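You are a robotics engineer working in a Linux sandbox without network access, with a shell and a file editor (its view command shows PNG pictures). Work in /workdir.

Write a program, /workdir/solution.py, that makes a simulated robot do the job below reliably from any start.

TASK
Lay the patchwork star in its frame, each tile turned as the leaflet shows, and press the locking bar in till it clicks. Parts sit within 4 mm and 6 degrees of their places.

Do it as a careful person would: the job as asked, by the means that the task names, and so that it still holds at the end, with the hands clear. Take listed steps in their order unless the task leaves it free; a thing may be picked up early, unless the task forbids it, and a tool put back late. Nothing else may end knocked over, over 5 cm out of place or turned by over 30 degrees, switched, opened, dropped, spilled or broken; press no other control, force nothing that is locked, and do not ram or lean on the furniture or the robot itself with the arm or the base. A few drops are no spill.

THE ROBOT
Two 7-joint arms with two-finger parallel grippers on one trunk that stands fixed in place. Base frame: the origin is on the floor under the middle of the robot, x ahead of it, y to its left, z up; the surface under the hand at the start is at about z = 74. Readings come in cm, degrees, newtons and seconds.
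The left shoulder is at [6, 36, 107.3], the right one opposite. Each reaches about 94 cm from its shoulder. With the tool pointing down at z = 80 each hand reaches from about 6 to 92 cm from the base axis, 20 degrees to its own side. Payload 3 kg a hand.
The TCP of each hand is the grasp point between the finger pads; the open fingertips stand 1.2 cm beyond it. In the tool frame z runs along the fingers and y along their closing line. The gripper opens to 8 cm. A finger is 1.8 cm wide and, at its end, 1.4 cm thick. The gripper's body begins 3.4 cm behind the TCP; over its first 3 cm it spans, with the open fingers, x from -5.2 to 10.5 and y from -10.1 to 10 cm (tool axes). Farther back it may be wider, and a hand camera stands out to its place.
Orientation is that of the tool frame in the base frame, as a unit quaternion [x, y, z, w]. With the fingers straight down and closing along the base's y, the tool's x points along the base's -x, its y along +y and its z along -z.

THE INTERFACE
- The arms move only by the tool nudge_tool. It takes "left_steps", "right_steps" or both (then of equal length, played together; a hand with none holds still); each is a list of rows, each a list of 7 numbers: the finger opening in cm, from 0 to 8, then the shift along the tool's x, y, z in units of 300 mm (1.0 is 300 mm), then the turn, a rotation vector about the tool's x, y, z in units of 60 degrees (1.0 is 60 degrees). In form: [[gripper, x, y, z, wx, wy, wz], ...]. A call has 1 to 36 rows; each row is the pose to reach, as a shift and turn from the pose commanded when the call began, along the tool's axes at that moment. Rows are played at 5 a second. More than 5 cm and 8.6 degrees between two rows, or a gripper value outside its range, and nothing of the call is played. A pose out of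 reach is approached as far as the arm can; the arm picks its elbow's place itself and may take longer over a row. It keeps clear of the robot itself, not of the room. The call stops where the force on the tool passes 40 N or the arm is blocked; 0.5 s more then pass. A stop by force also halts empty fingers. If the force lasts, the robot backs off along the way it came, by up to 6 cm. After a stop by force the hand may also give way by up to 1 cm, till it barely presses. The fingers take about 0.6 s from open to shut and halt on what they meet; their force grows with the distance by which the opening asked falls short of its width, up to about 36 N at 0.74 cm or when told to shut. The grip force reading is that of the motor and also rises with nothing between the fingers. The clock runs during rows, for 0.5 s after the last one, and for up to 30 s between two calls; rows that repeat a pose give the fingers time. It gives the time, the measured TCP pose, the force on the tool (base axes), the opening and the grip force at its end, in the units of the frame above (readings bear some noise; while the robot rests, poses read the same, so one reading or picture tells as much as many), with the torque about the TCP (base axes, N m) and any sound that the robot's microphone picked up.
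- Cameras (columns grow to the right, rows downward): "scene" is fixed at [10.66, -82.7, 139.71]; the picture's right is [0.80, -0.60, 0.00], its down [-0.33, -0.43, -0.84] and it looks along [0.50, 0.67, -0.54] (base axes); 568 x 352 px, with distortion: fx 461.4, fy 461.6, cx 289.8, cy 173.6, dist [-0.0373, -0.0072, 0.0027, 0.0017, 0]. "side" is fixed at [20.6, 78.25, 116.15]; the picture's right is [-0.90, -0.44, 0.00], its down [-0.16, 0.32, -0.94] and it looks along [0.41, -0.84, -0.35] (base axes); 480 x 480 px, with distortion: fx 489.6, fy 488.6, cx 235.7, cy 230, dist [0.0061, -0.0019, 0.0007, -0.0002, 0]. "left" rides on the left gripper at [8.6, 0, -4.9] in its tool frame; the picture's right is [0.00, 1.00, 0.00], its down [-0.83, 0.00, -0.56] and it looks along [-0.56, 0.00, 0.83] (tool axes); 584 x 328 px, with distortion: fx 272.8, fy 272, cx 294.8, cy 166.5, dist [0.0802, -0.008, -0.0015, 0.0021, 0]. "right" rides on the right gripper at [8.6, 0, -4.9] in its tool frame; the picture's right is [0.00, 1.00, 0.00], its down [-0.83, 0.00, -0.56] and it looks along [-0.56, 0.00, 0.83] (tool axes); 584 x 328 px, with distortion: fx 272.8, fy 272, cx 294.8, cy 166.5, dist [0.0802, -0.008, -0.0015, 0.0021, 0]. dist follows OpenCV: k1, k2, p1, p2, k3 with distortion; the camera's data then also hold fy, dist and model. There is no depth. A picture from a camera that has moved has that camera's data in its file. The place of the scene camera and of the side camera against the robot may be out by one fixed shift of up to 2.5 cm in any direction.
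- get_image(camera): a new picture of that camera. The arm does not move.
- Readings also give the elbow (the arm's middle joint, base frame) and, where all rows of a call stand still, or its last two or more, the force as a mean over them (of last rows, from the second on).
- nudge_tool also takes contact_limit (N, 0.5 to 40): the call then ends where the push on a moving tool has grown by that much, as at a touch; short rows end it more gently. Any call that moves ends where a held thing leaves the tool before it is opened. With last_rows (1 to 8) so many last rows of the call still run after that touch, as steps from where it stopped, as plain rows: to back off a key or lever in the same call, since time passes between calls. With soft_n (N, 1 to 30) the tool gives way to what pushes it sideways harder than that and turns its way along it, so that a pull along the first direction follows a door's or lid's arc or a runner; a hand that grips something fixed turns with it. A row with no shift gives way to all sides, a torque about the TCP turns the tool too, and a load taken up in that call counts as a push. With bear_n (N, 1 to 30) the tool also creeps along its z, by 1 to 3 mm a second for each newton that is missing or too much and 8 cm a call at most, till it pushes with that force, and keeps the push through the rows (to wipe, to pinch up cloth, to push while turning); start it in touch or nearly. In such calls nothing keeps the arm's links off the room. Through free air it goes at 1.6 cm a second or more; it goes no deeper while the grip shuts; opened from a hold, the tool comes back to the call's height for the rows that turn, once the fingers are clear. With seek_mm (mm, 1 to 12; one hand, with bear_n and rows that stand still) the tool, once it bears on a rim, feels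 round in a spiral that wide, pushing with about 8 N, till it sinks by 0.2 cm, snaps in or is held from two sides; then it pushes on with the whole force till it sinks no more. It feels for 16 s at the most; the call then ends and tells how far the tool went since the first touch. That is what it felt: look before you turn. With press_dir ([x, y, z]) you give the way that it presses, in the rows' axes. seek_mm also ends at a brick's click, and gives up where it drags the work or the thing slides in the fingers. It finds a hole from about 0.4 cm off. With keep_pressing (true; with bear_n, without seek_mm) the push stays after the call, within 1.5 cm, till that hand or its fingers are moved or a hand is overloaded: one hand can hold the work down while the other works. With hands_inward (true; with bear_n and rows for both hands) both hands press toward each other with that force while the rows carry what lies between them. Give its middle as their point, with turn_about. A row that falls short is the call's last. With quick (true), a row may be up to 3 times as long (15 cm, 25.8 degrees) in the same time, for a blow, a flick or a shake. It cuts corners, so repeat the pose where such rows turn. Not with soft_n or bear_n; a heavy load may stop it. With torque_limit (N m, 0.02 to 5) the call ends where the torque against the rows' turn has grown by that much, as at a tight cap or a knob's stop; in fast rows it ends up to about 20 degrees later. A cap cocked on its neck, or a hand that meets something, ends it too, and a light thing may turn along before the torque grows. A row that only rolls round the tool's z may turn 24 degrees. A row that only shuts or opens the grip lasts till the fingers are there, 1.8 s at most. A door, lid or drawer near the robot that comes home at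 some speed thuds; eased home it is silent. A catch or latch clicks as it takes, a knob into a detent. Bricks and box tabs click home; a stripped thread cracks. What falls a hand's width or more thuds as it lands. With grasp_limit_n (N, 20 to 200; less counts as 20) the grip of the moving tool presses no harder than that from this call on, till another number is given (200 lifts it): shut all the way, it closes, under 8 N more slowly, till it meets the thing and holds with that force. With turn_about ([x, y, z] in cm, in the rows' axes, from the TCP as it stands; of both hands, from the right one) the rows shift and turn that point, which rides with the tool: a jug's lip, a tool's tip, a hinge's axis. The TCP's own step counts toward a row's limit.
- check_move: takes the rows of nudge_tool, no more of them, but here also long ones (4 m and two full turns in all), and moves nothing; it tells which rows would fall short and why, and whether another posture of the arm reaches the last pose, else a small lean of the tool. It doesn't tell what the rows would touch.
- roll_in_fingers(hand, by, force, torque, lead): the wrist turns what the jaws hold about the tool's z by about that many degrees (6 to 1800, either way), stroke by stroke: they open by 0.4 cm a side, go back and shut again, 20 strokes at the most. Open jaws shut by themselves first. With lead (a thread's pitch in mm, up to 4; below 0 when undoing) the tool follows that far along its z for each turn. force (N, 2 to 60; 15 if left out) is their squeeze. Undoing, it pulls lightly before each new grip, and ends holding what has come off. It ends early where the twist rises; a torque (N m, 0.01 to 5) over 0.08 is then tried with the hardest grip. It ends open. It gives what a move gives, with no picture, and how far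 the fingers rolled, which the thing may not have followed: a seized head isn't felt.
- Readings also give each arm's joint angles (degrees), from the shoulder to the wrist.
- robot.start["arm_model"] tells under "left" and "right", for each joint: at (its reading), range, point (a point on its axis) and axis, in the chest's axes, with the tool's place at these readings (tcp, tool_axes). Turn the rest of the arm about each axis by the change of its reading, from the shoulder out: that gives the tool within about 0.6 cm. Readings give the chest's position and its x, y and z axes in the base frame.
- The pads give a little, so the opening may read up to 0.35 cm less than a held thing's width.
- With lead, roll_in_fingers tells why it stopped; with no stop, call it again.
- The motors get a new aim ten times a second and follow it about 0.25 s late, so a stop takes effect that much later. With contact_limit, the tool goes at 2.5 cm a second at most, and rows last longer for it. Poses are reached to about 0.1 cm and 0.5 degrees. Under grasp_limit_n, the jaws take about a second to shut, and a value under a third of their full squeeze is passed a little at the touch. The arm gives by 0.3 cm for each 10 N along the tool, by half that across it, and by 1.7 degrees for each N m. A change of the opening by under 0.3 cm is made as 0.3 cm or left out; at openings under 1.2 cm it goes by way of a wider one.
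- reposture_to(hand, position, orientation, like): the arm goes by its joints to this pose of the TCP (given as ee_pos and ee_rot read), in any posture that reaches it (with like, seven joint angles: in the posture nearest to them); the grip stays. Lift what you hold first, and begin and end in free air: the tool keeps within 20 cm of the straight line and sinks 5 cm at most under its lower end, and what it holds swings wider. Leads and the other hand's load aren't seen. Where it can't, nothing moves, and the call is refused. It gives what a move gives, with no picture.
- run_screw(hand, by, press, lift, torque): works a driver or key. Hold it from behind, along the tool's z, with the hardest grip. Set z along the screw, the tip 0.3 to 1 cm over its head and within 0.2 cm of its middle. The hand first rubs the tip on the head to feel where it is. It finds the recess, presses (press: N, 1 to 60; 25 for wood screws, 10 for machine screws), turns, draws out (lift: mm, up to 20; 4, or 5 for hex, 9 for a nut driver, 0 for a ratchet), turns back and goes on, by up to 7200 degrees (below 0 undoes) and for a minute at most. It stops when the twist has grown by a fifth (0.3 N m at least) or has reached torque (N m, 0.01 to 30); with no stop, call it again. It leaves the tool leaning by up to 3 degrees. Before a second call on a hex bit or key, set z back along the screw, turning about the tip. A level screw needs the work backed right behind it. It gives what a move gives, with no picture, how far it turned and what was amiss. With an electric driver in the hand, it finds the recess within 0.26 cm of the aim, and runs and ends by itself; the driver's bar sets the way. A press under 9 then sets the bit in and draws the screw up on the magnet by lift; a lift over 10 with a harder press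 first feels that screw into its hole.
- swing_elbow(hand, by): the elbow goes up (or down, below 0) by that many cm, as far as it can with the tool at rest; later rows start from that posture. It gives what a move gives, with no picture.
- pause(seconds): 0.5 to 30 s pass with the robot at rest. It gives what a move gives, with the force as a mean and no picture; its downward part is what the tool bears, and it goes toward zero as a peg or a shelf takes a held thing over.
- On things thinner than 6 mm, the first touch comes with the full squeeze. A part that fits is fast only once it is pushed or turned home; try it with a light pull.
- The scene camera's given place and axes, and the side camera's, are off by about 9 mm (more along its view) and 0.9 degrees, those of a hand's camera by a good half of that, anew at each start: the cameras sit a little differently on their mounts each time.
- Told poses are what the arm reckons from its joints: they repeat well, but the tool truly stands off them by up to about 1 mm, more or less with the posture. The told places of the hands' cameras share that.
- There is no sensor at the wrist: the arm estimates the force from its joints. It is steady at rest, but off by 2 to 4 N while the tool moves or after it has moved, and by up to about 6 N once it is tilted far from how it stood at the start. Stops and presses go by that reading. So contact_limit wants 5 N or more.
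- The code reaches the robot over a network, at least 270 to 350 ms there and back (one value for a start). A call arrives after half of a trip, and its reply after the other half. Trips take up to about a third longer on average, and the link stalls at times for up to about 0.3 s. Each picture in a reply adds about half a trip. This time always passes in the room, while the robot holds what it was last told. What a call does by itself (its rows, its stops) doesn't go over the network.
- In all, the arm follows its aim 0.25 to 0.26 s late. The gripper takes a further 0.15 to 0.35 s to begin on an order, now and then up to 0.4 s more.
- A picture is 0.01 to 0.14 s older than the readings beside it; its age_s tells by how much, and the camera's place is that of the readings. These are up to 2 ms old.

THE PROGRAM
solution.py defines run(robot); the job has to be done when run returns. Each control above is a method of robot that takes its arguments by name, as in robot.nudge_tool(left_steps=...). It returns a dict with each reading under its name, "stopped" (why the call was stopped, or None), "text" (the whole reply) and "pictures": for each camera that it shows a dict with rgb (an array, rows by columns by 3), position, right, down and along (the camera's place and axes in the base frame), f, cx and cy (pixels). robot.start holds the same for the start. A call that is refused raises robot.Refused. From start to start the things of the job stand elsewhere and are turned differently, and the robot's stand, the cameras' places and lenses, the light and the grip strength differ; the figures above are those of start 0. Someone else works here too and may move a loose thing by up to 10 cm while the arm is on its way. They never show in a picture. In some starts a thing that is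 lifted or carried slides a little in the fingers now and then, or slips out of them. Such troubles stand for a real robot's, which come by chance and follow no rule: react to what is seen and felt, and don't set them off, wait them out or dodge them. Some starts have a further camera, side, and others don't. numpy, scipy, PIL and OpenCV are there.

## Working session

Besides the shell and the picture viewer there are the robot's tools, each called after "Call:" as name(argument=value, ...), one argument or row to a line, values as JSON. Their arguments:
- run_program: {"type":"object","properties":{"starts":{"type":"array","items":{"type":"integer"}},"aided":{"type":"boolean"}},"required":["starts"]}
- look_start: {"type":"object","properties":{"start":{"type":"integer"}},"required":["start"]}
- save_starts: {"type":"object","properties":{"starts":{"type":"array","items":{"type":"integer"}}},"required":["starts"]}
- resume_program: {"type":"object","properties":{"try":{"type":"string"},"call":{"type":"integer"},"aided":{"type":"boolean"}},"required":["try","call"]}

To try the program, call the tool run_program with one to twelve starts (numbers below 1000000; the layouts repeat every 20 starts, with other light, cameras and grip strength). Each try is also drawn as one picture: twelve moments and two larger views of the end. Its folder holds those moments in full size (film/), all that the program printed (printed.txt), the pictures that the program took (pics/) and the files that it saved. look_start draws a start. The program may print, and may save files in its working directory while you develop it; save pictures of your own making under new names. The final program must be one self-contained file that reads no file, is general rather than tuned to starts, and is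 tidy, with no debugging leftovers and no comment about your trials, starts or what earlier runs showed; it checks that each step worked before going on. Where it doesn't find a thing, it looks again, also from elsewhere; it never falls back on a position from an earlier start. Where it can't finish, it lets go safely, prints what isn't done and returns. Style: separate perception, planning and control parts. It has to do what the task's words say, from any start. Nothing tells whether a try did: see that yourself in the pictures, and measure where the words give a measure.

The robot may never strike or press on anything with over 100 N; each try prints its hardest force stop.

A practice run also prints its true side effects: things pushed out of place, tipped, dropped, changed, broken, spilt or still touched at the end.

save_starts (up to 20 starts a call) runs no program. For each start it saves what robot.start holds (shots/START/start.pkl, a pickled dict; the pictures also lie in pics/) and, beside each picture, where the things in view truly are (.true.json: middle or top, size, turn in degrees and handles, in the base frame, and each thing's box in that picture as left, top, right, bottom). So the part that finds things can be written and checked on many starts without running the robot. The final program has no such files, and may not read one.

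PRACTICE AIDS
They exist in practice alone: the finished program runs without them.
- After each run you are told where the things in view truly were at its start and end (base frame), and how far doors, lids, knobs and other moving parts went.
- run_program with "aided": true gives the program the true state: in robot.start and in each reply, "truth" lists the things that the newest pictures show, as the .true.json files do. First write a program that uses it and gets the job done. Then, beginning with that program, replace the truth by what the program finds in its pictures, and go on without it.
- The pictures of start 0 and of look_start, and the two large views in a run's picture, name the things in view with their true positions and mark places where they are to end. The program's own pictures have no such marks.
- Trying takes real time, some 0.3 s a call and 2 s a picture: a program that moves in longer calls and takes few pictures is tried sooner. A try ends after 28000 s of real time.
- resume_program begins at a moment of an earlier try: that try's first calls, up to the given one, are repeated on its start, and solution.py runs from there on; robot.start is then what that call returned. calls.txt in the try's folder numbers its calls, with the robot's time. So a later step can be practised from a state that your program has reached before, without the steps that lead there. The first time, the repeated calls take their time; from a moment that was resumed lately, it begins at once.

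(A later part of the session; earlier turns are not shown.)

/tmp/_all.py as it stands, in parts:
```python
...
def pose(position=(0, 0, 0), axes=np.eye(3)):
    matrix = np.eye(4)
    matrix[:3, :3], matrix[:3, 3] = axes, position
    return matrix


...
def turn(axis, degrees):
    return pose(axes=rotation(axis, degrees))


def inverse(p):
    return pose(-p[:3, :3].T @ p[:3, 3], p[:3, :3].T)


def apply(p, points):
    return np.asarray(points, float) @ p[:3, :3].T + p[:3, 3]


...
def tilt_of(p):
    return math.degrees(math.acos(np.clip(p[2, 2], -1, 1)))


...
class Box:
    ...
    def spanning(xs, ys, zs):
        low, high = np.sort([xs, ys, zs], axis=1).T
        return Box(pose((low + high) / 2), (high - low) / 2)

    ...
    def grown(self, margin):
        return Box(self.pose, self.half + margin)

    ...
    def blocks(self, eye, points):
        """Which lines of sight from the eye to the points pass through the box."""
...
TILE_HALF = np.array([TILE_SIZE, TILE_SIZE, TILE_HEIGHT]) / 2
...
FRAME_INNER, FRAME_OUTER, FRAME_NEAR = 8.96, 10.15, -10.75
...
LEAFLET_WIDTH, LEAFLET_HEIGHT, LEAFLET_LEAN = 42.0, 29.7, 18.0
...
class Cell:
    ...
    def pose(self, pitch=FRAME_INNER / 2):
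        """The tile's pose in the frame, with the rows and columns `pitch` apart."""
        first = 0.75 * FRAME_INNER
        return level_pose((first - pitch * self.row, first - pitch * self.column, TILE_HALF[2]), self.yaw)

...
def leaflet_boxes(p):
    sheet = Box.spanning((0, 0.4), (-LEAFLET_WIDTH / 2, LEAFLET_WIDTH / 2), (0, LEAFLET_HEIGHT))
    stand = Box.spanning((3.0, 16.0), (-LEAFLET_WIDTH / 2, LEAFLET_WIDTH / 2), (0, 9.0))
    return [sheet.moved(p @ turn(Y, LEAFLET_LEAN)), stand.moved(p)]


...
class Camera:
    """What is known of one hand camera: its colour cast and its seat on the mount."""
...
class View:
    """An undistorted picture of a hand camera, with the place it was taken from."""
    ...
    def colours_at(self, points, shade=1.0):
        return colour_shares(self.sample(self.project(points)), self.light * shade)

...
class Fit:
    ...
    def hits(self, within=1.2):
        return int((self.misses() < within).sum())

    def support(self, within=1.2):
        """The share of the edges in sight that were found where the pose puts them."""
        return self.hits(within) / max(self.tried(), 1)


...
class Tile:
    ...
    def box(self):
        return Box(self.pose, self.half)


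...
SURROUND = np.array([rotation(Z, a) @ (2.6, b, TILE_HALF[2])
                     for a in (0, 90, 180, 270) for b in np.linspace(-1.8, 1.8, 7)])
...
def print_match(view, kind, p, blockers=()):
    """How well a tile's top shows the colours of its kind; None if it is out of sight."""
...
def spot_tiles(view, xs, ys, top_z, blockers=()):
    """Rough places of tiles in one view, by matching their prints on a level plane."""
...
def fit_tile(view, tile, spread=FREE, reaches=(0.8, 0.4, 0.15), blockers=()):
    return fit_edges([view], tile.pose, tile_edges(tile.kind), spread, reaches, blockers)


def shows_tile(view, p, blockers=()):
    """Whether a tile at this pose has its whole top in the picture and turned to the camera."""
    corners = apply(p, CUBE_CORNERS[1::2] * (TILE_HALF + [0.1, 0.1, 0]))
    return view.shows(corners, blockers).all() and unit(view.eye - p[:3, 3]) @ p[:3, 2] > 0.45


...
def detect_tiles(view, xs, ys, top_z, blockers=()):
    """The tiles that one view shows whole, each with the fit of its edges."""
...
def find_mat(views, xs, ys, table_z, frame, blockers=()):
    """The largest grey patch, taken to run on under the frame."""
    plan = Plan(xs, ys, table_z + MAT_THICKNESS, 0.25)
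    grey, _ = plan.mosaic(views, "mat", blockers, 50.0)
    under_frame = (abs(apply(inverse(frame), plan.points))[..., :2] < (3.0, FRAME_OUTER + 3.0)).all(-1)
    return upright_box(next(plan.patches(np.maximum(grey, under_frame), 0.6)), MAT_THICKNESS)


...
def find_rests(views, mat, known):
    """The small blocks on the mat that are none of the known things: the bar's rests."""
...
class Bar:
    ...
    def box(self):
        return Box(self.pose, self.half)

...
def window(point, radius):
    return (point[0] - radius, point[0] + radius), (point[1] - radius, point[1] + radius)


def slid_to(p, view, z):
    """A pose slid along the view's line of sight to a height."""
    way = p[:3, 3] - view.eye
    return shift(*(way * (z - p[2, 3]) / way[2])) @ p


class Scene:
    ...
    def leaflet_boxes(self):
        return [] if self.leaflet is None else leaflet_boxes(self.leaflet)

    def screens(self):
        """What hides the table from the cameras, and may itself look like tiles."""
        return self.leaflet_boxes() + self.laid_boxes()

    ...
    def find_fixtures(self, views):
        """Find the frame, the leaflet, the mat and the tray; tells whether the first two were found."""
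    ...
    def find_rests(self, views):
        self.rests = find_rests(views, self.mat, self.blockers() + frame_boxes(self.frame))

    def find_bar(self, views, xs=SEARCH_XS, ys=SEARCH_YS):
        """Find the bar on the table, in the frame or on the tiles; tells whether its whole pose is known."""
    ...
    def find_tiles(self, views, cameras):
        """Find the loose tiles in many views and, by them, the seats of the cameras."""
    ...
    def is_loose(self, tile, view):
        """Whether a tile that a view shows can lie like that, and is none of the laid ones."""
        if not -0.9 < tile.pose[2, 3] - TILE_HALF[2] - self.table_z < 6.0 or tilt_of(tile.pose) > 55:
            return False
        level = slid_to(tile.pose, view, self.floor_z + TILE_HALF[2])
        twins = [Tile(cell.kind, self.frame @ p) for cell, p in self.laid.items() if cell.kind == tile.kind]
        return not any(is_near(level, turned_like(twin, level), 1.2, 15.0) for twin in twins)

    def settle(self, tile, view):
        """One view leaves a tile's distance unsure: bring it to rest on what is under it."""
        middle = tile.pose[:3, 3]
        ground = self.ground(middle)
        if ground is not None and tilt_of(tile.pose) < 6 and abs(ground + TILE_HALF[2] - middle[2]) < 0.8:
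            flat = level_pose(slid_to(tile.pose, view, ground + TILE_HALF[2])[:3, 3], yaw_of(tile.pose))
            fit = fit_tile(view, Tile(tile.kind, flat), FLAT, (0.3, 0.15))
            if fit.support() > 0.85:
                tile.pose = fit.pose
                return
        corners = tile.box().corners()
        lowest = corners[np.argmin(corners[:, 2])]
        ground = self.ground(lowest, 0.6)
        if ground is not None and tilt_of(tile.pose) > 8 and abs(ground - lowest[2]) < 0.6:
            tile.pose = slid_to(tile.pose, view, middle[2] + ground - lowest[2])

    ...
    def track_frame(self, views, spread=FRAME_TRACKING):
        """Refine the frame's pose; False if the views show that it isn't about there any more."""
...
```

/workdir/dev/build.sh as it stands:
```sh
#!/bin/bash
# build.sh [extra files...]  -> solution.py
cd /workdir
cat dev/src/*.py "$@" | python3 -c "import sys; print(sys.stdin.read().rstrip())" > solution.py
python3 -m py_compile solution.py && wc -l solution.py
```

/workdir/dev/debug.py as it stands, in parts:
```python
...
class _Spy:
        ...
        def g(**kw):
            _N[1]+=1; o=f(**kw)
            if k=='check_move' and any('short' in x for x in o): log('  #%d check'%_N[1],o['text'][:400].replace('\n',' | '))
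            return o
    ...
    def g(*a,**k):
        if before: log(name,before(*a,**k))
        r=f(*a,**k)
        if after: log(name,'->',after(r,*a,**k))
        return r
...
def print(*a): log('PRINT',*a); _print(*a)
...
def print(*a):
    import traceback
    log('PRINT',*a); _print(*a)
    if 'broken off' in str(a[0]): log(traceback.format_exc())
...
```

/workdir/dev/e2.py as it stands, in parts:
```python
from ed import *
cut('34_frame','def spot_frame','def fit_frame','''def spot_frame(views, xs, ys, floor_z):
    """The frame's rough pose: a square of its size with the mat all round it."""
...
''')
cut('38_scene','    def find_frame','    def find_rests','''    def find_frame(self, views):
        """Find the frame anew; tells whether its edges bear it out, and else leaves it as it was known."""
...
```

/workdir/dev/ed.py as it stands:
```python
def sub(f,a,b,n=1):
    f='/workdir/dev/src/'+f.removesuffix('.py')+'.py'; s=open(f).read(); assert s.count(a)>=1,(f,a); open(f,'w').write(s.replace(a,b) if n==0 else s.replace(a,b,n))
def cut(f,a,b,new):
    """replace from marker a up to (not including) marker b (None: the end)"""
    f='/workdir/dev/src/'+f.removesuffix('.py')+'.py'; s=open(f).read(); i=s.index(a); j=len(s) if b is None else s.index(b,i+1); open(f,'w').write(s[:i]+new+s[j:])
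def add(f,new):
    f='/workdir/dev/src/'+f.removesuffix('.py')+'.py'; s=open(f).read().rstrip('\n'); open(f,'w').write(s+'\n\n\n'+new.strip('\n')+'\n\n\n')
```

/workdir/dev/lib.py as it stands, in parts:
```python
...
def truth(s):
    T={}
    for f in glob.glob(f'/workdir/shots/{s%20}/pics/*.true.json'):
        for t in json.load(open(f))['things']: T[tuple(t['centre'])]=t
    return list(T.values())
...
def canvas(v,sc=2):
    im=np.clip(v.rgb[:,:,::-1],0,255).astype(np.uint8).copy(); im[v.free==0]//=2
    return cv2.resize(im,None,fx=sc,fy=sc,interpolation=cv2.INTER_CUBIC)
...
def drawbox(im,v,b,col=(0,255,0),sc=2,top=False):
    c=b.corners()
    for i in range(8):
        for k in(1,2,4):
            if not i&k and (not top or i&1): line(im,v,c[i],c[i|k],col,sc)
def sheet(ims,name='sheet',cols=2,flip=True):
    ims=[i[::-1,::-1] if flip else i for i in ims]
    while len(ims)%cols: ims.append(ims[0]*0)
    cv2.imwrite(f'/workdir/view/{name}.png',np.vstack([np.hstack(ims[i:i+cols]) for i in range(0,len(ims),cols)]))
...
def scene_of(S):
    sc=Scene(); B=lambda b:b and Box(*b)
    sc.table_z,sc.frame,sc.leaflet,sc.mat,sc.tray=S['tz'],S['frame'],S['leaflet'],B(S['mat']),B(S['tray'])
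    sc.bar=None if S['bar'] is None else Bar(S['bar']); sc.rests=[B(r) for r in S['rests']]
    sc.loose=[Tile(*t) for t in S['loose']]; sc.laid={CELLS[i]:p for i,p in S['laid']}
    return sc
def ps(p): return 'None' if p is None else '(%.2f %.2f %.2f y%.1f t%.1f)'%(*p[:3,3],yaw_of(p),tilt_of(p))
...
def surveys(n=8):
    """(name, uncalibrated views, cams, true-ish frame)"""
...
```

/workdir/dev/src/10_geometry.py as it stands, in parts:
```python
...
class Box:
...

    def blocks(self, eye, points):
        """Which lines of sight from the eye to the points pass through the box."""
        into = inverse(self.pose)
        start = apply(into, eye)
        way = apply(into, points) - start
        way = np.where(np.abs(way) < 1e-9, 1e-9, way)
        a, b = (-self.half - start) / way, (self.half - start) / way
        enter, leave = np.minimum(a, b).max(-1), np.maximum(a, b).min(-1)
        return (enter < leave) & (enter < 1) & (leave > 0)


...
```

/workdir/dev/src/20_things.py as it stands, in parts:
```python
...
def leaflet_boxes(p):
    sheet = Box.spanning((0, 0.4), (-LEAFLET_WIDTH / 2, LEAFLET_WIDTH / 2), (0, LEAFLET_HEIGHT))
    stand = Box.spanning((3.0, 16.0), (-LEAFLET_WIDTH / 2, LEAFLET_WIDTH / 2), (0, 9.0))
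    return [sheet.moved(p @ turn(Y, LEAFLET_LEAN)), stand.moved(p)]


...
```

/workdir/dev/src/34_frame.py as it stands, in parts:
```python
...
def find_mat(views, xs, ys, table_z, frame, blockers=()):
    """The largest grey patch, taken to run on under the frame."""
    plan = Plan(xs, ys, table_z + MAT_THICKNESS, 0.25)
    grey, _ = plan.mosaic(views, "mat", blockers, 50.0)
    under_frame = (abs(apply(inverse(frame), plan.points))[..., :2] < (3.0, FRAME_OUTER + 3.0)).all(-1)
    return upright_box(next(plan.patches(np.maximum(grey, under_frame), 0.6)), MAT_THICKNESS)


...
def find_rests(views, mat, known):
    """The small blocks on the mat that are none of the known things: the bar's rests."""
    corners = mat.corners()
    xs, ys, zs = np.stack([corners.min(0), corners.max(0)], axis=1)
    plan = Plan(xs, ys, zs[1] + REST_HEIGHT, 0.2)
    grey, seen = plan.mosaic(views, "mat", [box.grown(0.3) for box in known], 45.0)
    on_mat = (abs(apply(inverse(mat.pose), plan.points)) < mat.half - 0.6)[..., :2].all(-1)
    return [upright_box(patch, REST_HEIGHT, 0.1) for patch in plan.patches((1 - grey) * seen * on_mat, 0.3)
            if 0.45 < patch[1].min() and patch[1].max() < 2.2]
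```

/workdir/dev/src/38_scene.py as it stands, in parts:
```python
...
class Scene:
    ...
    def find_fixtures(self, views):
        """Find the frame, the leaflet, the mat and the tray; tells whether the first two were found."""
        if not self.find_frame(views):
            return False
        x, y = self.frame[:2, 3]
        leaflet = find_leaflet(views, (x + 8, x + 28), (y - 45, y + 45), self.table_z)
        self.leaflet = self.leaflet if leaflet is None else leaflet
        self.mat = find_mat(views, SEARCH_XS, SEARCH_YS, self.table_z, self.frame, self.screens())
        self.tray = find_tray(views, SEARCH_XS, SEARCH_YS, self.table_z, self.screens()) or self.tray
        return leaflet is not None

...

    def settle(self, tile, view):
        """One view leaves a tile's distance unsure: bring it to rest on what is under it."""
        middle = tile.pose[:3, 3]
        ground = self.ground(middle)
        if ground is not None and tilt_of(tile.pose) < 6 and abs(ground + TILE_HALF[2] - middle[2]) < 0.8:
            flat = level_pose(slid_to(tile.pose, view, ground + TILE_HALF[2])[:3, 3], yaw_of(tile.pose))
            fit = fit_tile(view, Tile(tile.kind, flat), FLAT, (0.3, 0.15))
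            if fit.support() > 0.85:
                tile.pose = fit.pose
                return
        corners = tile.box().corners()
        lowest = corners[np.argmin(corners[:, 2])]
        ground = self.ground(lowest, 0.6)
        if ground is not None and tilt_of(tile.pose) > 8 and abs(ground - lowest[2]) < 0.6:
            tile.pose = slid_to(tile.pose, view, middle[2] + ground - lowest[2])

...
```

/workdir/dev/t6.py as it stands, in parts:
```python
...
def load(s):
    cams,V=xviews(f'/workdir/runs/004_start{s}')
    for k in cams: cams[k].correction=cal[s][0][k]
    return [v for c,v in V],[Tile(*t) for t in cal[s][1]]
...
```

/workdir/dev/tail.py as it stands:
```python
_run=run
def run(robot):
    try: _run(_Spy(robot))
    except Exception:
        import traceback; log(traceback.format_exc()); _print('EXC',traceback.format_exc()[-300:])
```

View /workdir/view/sheet.png

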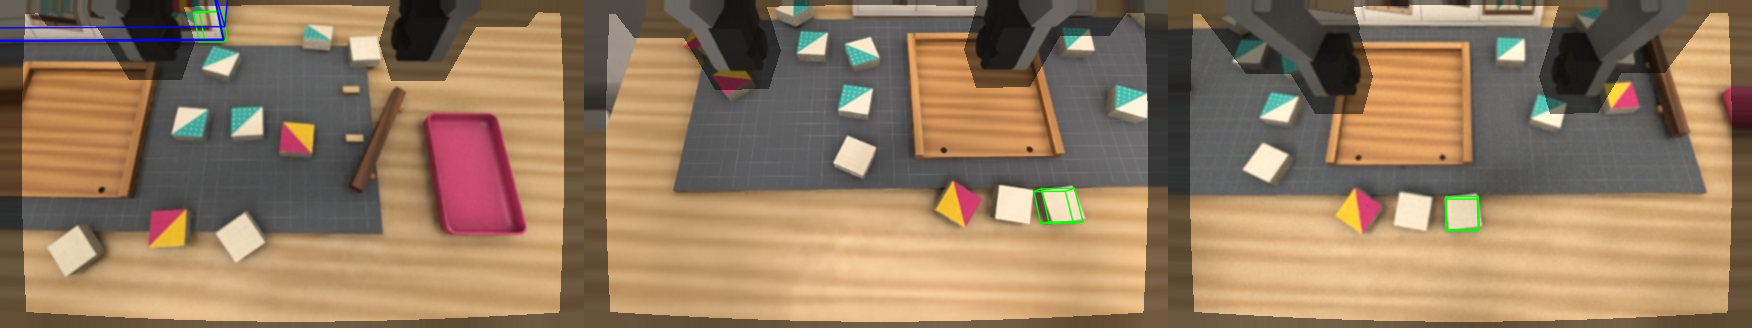

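```bash
cd /workdir/dev && cat > t49.py <<'E'
from lib import *
n='019_start30'
S,st=pickle.load(open('/tmp/surv_%s.pk'%n,'rb')); cams={'left':Camera(),'right':Camera()}
V=[View(p,cams[c],g) for c,p,g,k in S]; sc=scene_of(st)
P=np.array([44.8,-12.8,74.9])
for i,v in enumerate(V):
    for spot in spot_tiles(v,*window(P,9),sc.tile_top_z):
        f=fit_tile(v,spot); f2=fit_tile(v,Tile(spot.kind,f.pose))
        print(i,spot.kind,ps(spot.pose),[(ps(g.pose),g.hits(),round(g.support(),2),round(float(v.colours_at(apply(g.pose,SURROUND))['cream'].mean()),2),print_match(v,spot.kind,g.pose),shows_tile(v,g.pose)) for g in (f,f2)])
print([k+ps(p) for k,p in st['loose'] if k=='plain'])
E
python3 t49.py; grep -n "^search\|PRINT" ../runs/019_start30/log.txt | cut -c1-150; grep -n "^approach.*plain" ../runs/019_start30/log.txt
```

```text
0 plain (45.10 -11.90 75.96 y10.0 t0.0) [('(45.28 -12.86 74.50 y7.9 t0.6)', 16, np.float64(1.0), 0.0, np.float64(1.0), np.True_), ('(45.31 -12.99 74.34 y7.9 t0.4)', 16, np.float64(1.0), 0.0, np.float64(1.0), np.True_)]
0 plain (45.10 -5.90 75.96 y80.0 t0.0) [('(45.45 -6.29 75.04 y81.1 t15.4)', 16, np.float64(1.0), 0.0, np.float64(1.0), np.True_), ('(45.46 -6.32 74.98 y81.0 t15.2)', 16, np.float64(1.0), 0.0, np.float64(1.0), np.True_)]
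4 plain (44.20 -6.50 75.96 y80.0 t0.0) [('(44.80 -6.35 74.38 y80.2 t15.1)', 16, np.float64(1.0), 0.01, np.float64(1.0), np.True_), ('(44.81 -6.29 74.18 y80.5 t13.3)', 16, np.float64(1.0), 0.01, np.float64(1.0), np.True_)]
4 plain (44.20 -12.80 75.96 y0.0 t0.0) [('(44.53 -12.73 73.85 y7.7 t7.6)', 16, np.float64(1.0), 0.0, np.float64(1.0), np.True_), ('(44.61 -12.76 73.51 y7.7 t4.7)', 16, np.float64(1.0), 0.0, np.float64(1.0), np.True_)]
7 plain (44.50 -14.60 75.96 y0.0 t0.0) [('(44.52 -13.13 73.78 y7.9 t0.9)', 16, np.float64(1.0), 0.0, np.float64(1.0), np.True_), ('(44.52 -12.93 73.52 y7.8 t0.1)', 16, np.float64(1.0), 0.0, np.float64(1.0), np.True_)]
['plain(70.43 -38.57 75.97 y-6.4 t0.0)', 'plain(45.10 -6.33 75.50 y80.2 t13.6)', 'plain(51.65 14.26 75.95 y65.6 t0.0)']
646:PRINT The star is laid and the bar has clicked home.
47:approach -> left plain (45.10 -6.33 75.50 y80.2 t13.6) cost 1.5 open 5.1 grip [0.   0.   0.75]
137:approach -> left plain (44.79 -12.91 74.95 y7.7 t0.0) cost 0.0 open 5.7 grip [0.   0.   0.75]
428:approach -> right plain (51.65 14.26 75.95 y65.6 t0.0) cost 0.0 open 5.7 grip [0.   0.   0.75]
556:approach -> right plain (70.45 -38.60 75.93 y-6.4 t0.0) cost 0.0 open 5.7 grip [0.   0.   0.75]
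```

```bash
cd /workdir/dev && cat > e4.py <<'E'
from ed import *
sub('38_scene','''        """Whether a tile that a view shows can lie like that, and is none of the laid ones."""
        if not -0.9 < tile.pose[2, 3] - TILE_HALF[2] - self.table_z < 6.0 or tilt_of(tile.pose) > 55:
            return False
''','''        """Whether a tile that a view shows can lie like that, and is neither a laid one nor a picture of one."""
        if not -1.8 < tile.pose[2, 3] - TILE_HALF[2] - self.table_z < 6.0 or tilt_of(tile.pose) > 55:
            return False
        if any(box.blocks(view.eye, tile.pose[:3, 3]) for box in self.leaflet_boxes()):
            return False
''')
sub('38_scene','''tilt_of(tile.pose) < 6 and abs(ground + TILE_HALF[2] - middle[2]) < 0.8:''','''tilt_of(tile.pose) < 6 and middle[2] < ground + TILE_HALF[2] + 0.8:''')
E
python3 e4.py; cat > t50.py <<'E'
from lib import *
k=int(sys.argv[1])
for j,(name,V,cams,fr) in enumerate(surveys(18)):
    if name.startswith('old'): break
    if j%2!=k: continue
    s=int(name.split('start')[1]); sc=Scene(); t0=time.time()
    ok=sc.find_fixtures(V[:8]); sc.find_tiles(V[:8],[]); n0=len(sc.loose)
    sc.find_tiles(V,list(cams.values())); ok2=sc.find_fixtures(V[:8]) and sc.track_frame(V); okb=sc.find_bar(V[:8]); sc.find_rests(V[:8])
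    T=[t for t in truth(s) if 'tile' in t['name']]; P=np.array([t['centre'] for t in T]); L=np.array([t.pose[:3,3] for t in sc.loose])
    extra=[t.kind+ps(t.pose) for t in sc.loose if np.linalg.norm(P-t.pose[:3,3],axis=1).min()>0.8]
    miss=[(t['name'],t['centre']) for t in T if np.linalg.norm(L-t['centre'],axis=1).min()>0.8]
    print(name,ok,ok2,okb,n0,len(L),ps(sc.frame),np.sort(sc.mat.half[:2]).round(1),len(sc.rests),extra,miss,flush=True)
E
python3 t50.py 0 > /tmp/a.txt & python3 t50.py 1 > /tmp/b.txt; wait; cat /tmp/a.txt /tmp/b.txt
```

```text
Still running in the background as job /tmp/bash_jobs.1000/5169dca8ec43 (pid 6552).
```

```bash
cat /tmp/a.txt /tmp/b.txt
```

```text
012_start12 True True True 16 16 (67.37 -9.02 75.77 y0.1 t0.0) [15.  42.9] 0 [] []
012_start3 True True True 16 16 (67.27 1.03 75.70 y-0.3 t0.0) [15.  42.8] 0 [] []
019_start20 True True True 16 16 (67.28 -9.05 75.76 y-0.0 t0.0) [15.4 43. ] 2 [] []
019_start22 True True True 16 16 (72.17 -3.98 75.72 y-0.3 t0.0) [15.1 42.8] 0 [] []
019_start25 True True True 16 16 (62.33 5.97 75.76 y0.2 t0.0) [15.1 42.9] 0 [] []
019_start27 True True True 16 16 (72.19 -4.03 75.75 y-0.1 t0.0) [14.9 43. ] 2 [] []
019_start30 True True True 16 16 (62.42 -4.11 75.86 y0.0 t0.0) [15.  42.9] 0 [] []
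022_start23 True True True 16 16 (67.24 0.99 75.69 y0.2 t0.0) [15.  42.9] 0 [] []
022_start31 True True True 16 16 (72.29 0.91 75.79 y0.1 t0.0) [15. 43.] 2 [] []
022_start33 True True True 16 16 (67.35 -4.08 75.81 y0.1 t0.0) [14.9 42.9] 2 [] []
022_start35 True True True 16 16 (62.39 -8.96 75.78 y-0.0 t0.0) [15.  42.9] 2 [] []
022_start37 True True True 16 16 (62.29 -4.04 75.80 y-0.0 t0.0) [15.2 42.9] 2 [] []
022_start48 True True True 16 17 (62.31 -3.94 75.83 y-0.2 t0.0) [15.  42.7] 0 ['plain(79.29 -22.13 76.06 y75.0 t41.1)'] []
012_start16 True True True 17 17 (72.29 1.09 75.79 y-0.1 t0.0) [14.9 42.7] 2 ['pinwheel(85.60 42.18 77.03 y-109.8 t5.4)', 'plain(89.87 -16.81 75.87 y90.6 t38.7)'] [('pinwheel tile', [86.5, 42.2, 75.9])]
012_start9 True True True 16 16 (67.34 -8.99 75.76 y0.2 t0.0) [15.1 42.9] 0 [] []
019_start21 True True True 16 16 (62.26 -4.02 75.78 y0.0 t0.0) [14.9 42.9] 2 [] []
019_start24 True True True 16 16 (62.24 5.94 75.75 y0.0 t0.0) [15.1 42.7] 0 [] []
019_start26 True True True 17 16 (67.34 -9.03 75.76 y0.2 t0.0) [14.9 42.9] 2 [] []
019_start28 True True True 16 16 (62.30 -4.03 75.75 y0.0 t0.0) [15.  42.9] 0 [] []
019_start39 True True True 16 16 (62.29 0.98 75.82 y-0.1 t0.0) [15.2 42.9] 2 [] []
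022_start29 True True True 16 16 (67.31 -8.94 75.75 y0.1 t0.0) [15.1 42.8] 0 [] []
022_start32 True True True 16 16 (67.29 -8.93 75.84 y-0.0 t0.0) [15.  42.9] 0 [] []
022_start34 True True True 16 16 (62.21 -3.98 75.80 y-0.0 t0.0) [15.  42.9] 2 [] []
022_start36 True True True 17 17 (72.18 0.92 75.71 y-0.2 t0.0) [15.  42.9] 2 ['plain(86.85 -16.72 78.46 y80.0 t33.3)', 'pinwheel(85.70 42.05 76.79 y-109.5 t5.3)'] [('pinwheel tile', [86.5, 42.2, 75.9])]
022_start38 True True True 16 16 (62.26 0.98 75.83 y-0.2 t0.0) [15.  42.9] 2 [] []
022_start59 True True True 16 16 (62.24 1.00 75.74 y-0.1 t0.0) [15.1 42.9] 2 [] []
```

```bash
cd /workdir/dev && cat > e5.py <<'E'
from ed import *
sub('38_scene','''        if any(box.blocks(view.eye, tile.pose[:3, 3]) for box in self.leaflet_boxes()):
''','''        on_table = slid_to(tile.pose, view, self.table_z + TILE_HALF[2])[:3, 3]
        if any(box.blocks(view.eye, on_table) for box in self.leaflet_boxes()):
''')
E
python3 e5.py; sed -i 's/    if j%2!=k: continue/    if name not in sys.argv[2:]: continue/' t50.py; python3 t50.py 0 022_start48 022_start36 & python3 t50.py 0 012_start16 019_start20; wait; ./build.sh dev/debug.py dev/tail.py
```

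```text
012_start16 True True True 17 17 (72.29 1.09 75.79 y-0.1 t0.0) [14.9 42.7] 2 ['pinwheel(85.60 42.18 77.03 y-109.8 t5.4)', 'plain(89.87 -16.81 75.87 y90.6 t38.7)'] [('pinwheel tile', [86.5, 42.2, 75.9])]
022_start36 True True True 16 16 (72.18 0.92 75.71 y-0.2 t0.0) [15.  42.9] 2 ['pinwheel(85.70 42.05 76.79 y-109.5 t5.3)'] [('pinwheel tile', [86.5, 42.2, 75.9])]
019_start20 True True True 16 16 (67.28 -9.05 75.76 y-0.0 t0.0) [15.4 43. ] 2 [] []
022_start48 True True True 16 17 (62.31 -3.94 75.83 y-0.2 t0.0) [15.  42.7] 0 ['plain(79.29 -22.13 76.06 y75.0 t41.1)'] []
2749 solution.py
```

```bash
cd /workdir/dev && cat > t51.py <<'E'
from lib import *
ims=[]
for name,V,cams,fr in surveys(18):
    if name not in ('012_start16','022_start48'): continue
    sc=Scene(); sc.find_fixtures(V[:8]); print(ps(sc.leaflet))
    for i,v in enumerate(V):
        for t,f in detect_tiles(v,*window(apply(sc.leaflet,(0,-18,0)),12),sc.tile_top_z,sc.screens()):
            if tilt_of(t.pose)>25:
                print(name,i,ps(t.pose),f.hits(),sc.is_loose(t,v),v.eye)
                im=canvas(v,1.5); drawbox(im,v,t.box(),sc=1.5); ims.append(im)
                for b in sc.leaflet_boxes()[:1]: drawbox(im,v,b,(255,0,0),sc=1.5)
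    if name=='022_start48': break
sheet(ims,cols=2)
E
python3 t51.py
```

```text
(88.40 2.06 74.00 y3.8 t0.0)
012_start16 5 (90.16 -16.53 74.89 y96.5 t51.8) 13 False [ 62.83 -16.02 110.86]
(79.17 -2.36 74.00 y1.9 t0.0)
022_start48 9 (79.49 -22.87 75.21 y74.7 t41.0) 12 True [ 62.82 -19.17  94.82]
022_start48 11 (79.58 -20.19 74.07 y19.2 t44.2) 12 True [ 64.81 -29.6   95.18]
```

View /workdir/view/sheet.png

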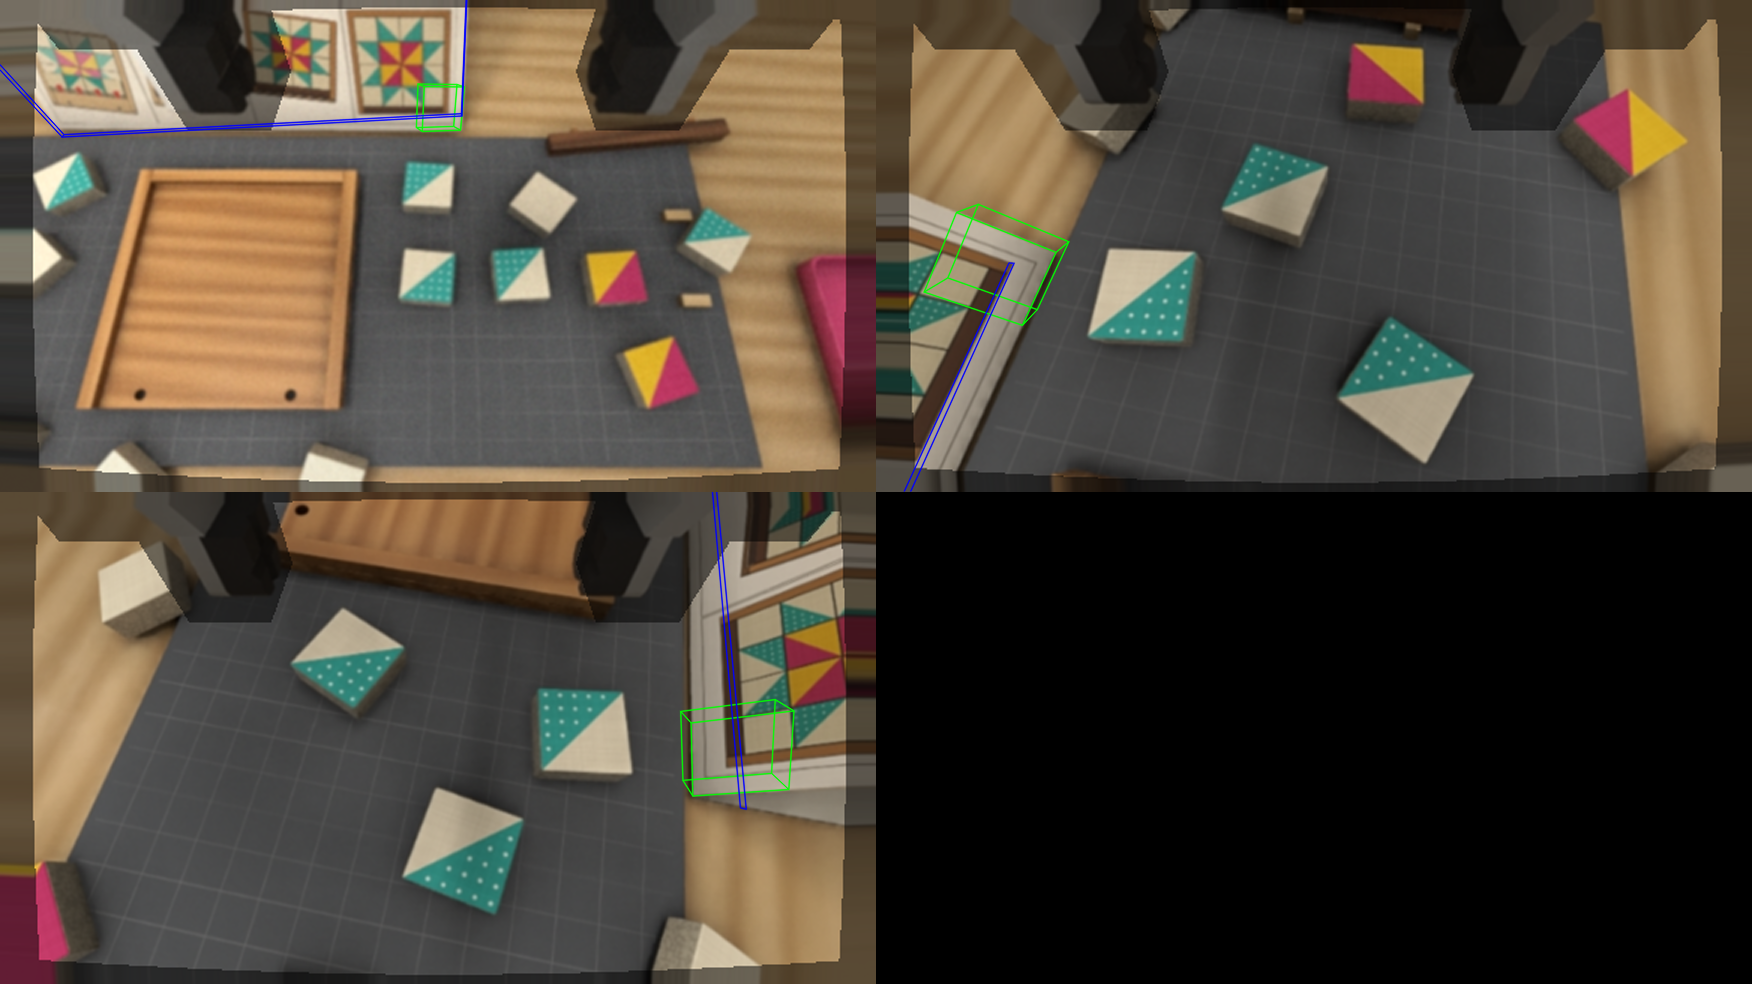

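```bash
cd /workdir/dev && cat > e6.py <<'E'
from ed import *
sub('38_scene','''        on_table = slid_to(tile.pose, view, self.table_z + TILE_HALF[2])[:3, 3]
        if any(box.blocks(view.eye, on_table) for box in self.leaflet_boxes()):
''','''        if self.is_print(Tile(tile.kind, slid_to(tile.pose, view, self.table_z + TILE_HALF[2]))):
''')
sub('38_scene','''    def settle(self''','''    def is_print(self, tile):
        """Whether what passes for a tile is a part of the leaflet."""
        return any(box.grown(0.8).holds(tile.pose[:3, 3]) for box in self.leaflet_boxes())

    def settle(self''')
sub('38_scene','''        self.mat = find_mat(''','''        self.loose = [tile for tile in self.loose if not self.is_print(tile)]
        self.mat = find_mat(''')
sub('10_geometry','''    def blocks(self''','''    def holds(self, points):
        return (abs(apply(inverse(self.pose), points)) < self.half).all(-1)

    def blocks(self''')
sub('34_frame','''    under_frame = (abs(apply(inverse(frame), plan.points))[..., :2] < (3.0, FRAME_OUTER + 3.0)).all(-1)
''','''    under_frame = Box(frame, np.array([3.0, FRAME_OUTER + 3.0, 3.0])).holds(plan.points)
''')
sub('34_frame','''    on_mat = (abs(apply(inverse(mat.pose), plan.points)) < mat.half - 0.6)[..., :2].all(-1)
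''','''    on_mat = mat.grown((-0.6, -0.6, 2.0)).holds(plan.points)
''')
sub('20_things','''    stand = Box.spanning((3.0, 16.0)''','''    stand = Box.spanning((3.0, 16.0)''')
E
python3 e6.py; python3 t50.py 0 022_start48 022_start36 022_start35 & python3 t50.py 0 012_start16 019_start26 019_start24; wait; ./build.sh dev/debug.py dev/tail.py
```

```text
012_start16 True True True 16 16 (72.29 1.09 75.79 y-0.1 t0.0) [14.9 42.7] 2 ['pinwheel(85.61 42.18 77.03 y-109.8 t5.4)'] [('pinwheel tile', [86.5, 42.2, 75.9])]
022_start35 True True True 17 17 (62.39 -8.96 75.78 y-0.0 t0.0) [15.  42.9] 2 ['plain(80.98 -26.31 75.24 y85.1 t53.2)'] []
019_start24 True True True 16 16 (62.24 5.94 75.75 y0.0 t0.0) [15.1 42.7] 0 [] []
022_start36 True True True 16 16 (72.18 0.92 75.71 y-0.2 t0.0) [15.  42.9] 2 ['pinwheel(85.70 42.05 76.79 y-109.5 t5.3)'] [('pinwheel tile', [86.5, 42.2, 75.9])]
019_start26 True True True 16 16 (67.34 -9.03 75.76 y0.2 t0.0) [14.9 42.9] 2 [] []
022_start48 True True True 16 16 (62.31 -3.94 75.83 y-0.2 t0.0) [15.  42.7] 0 [] []
2756 solution.py
```

```bash
cd /workdir/dev && cat > e7.py <<'E'
from ed import *
sub('38_scene','''self.is_print(Tile(tile.kind, slid_to(tile.pose, view, self.table_z + TILE_HALF[2])))''','''self.is_print(slid_to(tile.pose, view, self.table_z + TILE_HALF[2]))''')
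sub('38_scene','''self.is_print(tile)]''','''self.is_print(tile.pose)]''')
cut('38_scene','    def is_print','    def settle','''    def is_print(self, p):
        """Whether what passes for a tile at this pose is a part of the leaflet."""
        if self.leaflet is None:
            return False
        behind, aside, _ = apply(inverse(self.leaflet @ turn(Y, LEAFLET_LEAN)), p[:3, 3])
        return behind > -0.8 and abs(aside) < LEAFLET_WIDTH / 2 + 0.5

''')
E
python3 e7.py; python3 t50.py 0 022_start48 022_start35 & python3 t50.py 0 012_start16 019_start24; wait; ./build.sh dev/debug.py dev/tail.py; rm -rf ../runs/01[0-1]* ../runs/01[3-8]*
```

```text
012_start16 True True True 16 16 (72.29 1.09 75.79 y-0.1 t0.0) [14.9 42.7] 2 ['pinwheel(85.61 42.18 77.03 y-109.8 t5.4)'] [('pinwheel tile', [86.5, 42.2, 75.9])]
022_start35 True True True 16 16 (62.39 -8.96 75.78 y-0.0 t0.0) [15.  42.9] 2 [] []
019_start24 True True True 16 16 (62.24 5.94 75.75 y0.0 t0.0) [15.1 42.7] 0 [] []
022_start48 True True True 16 16 (62.31 -3.94 75.83 y-0.2 t0.0) [15.  42.7] 0 [] []
2759 solution.py
```

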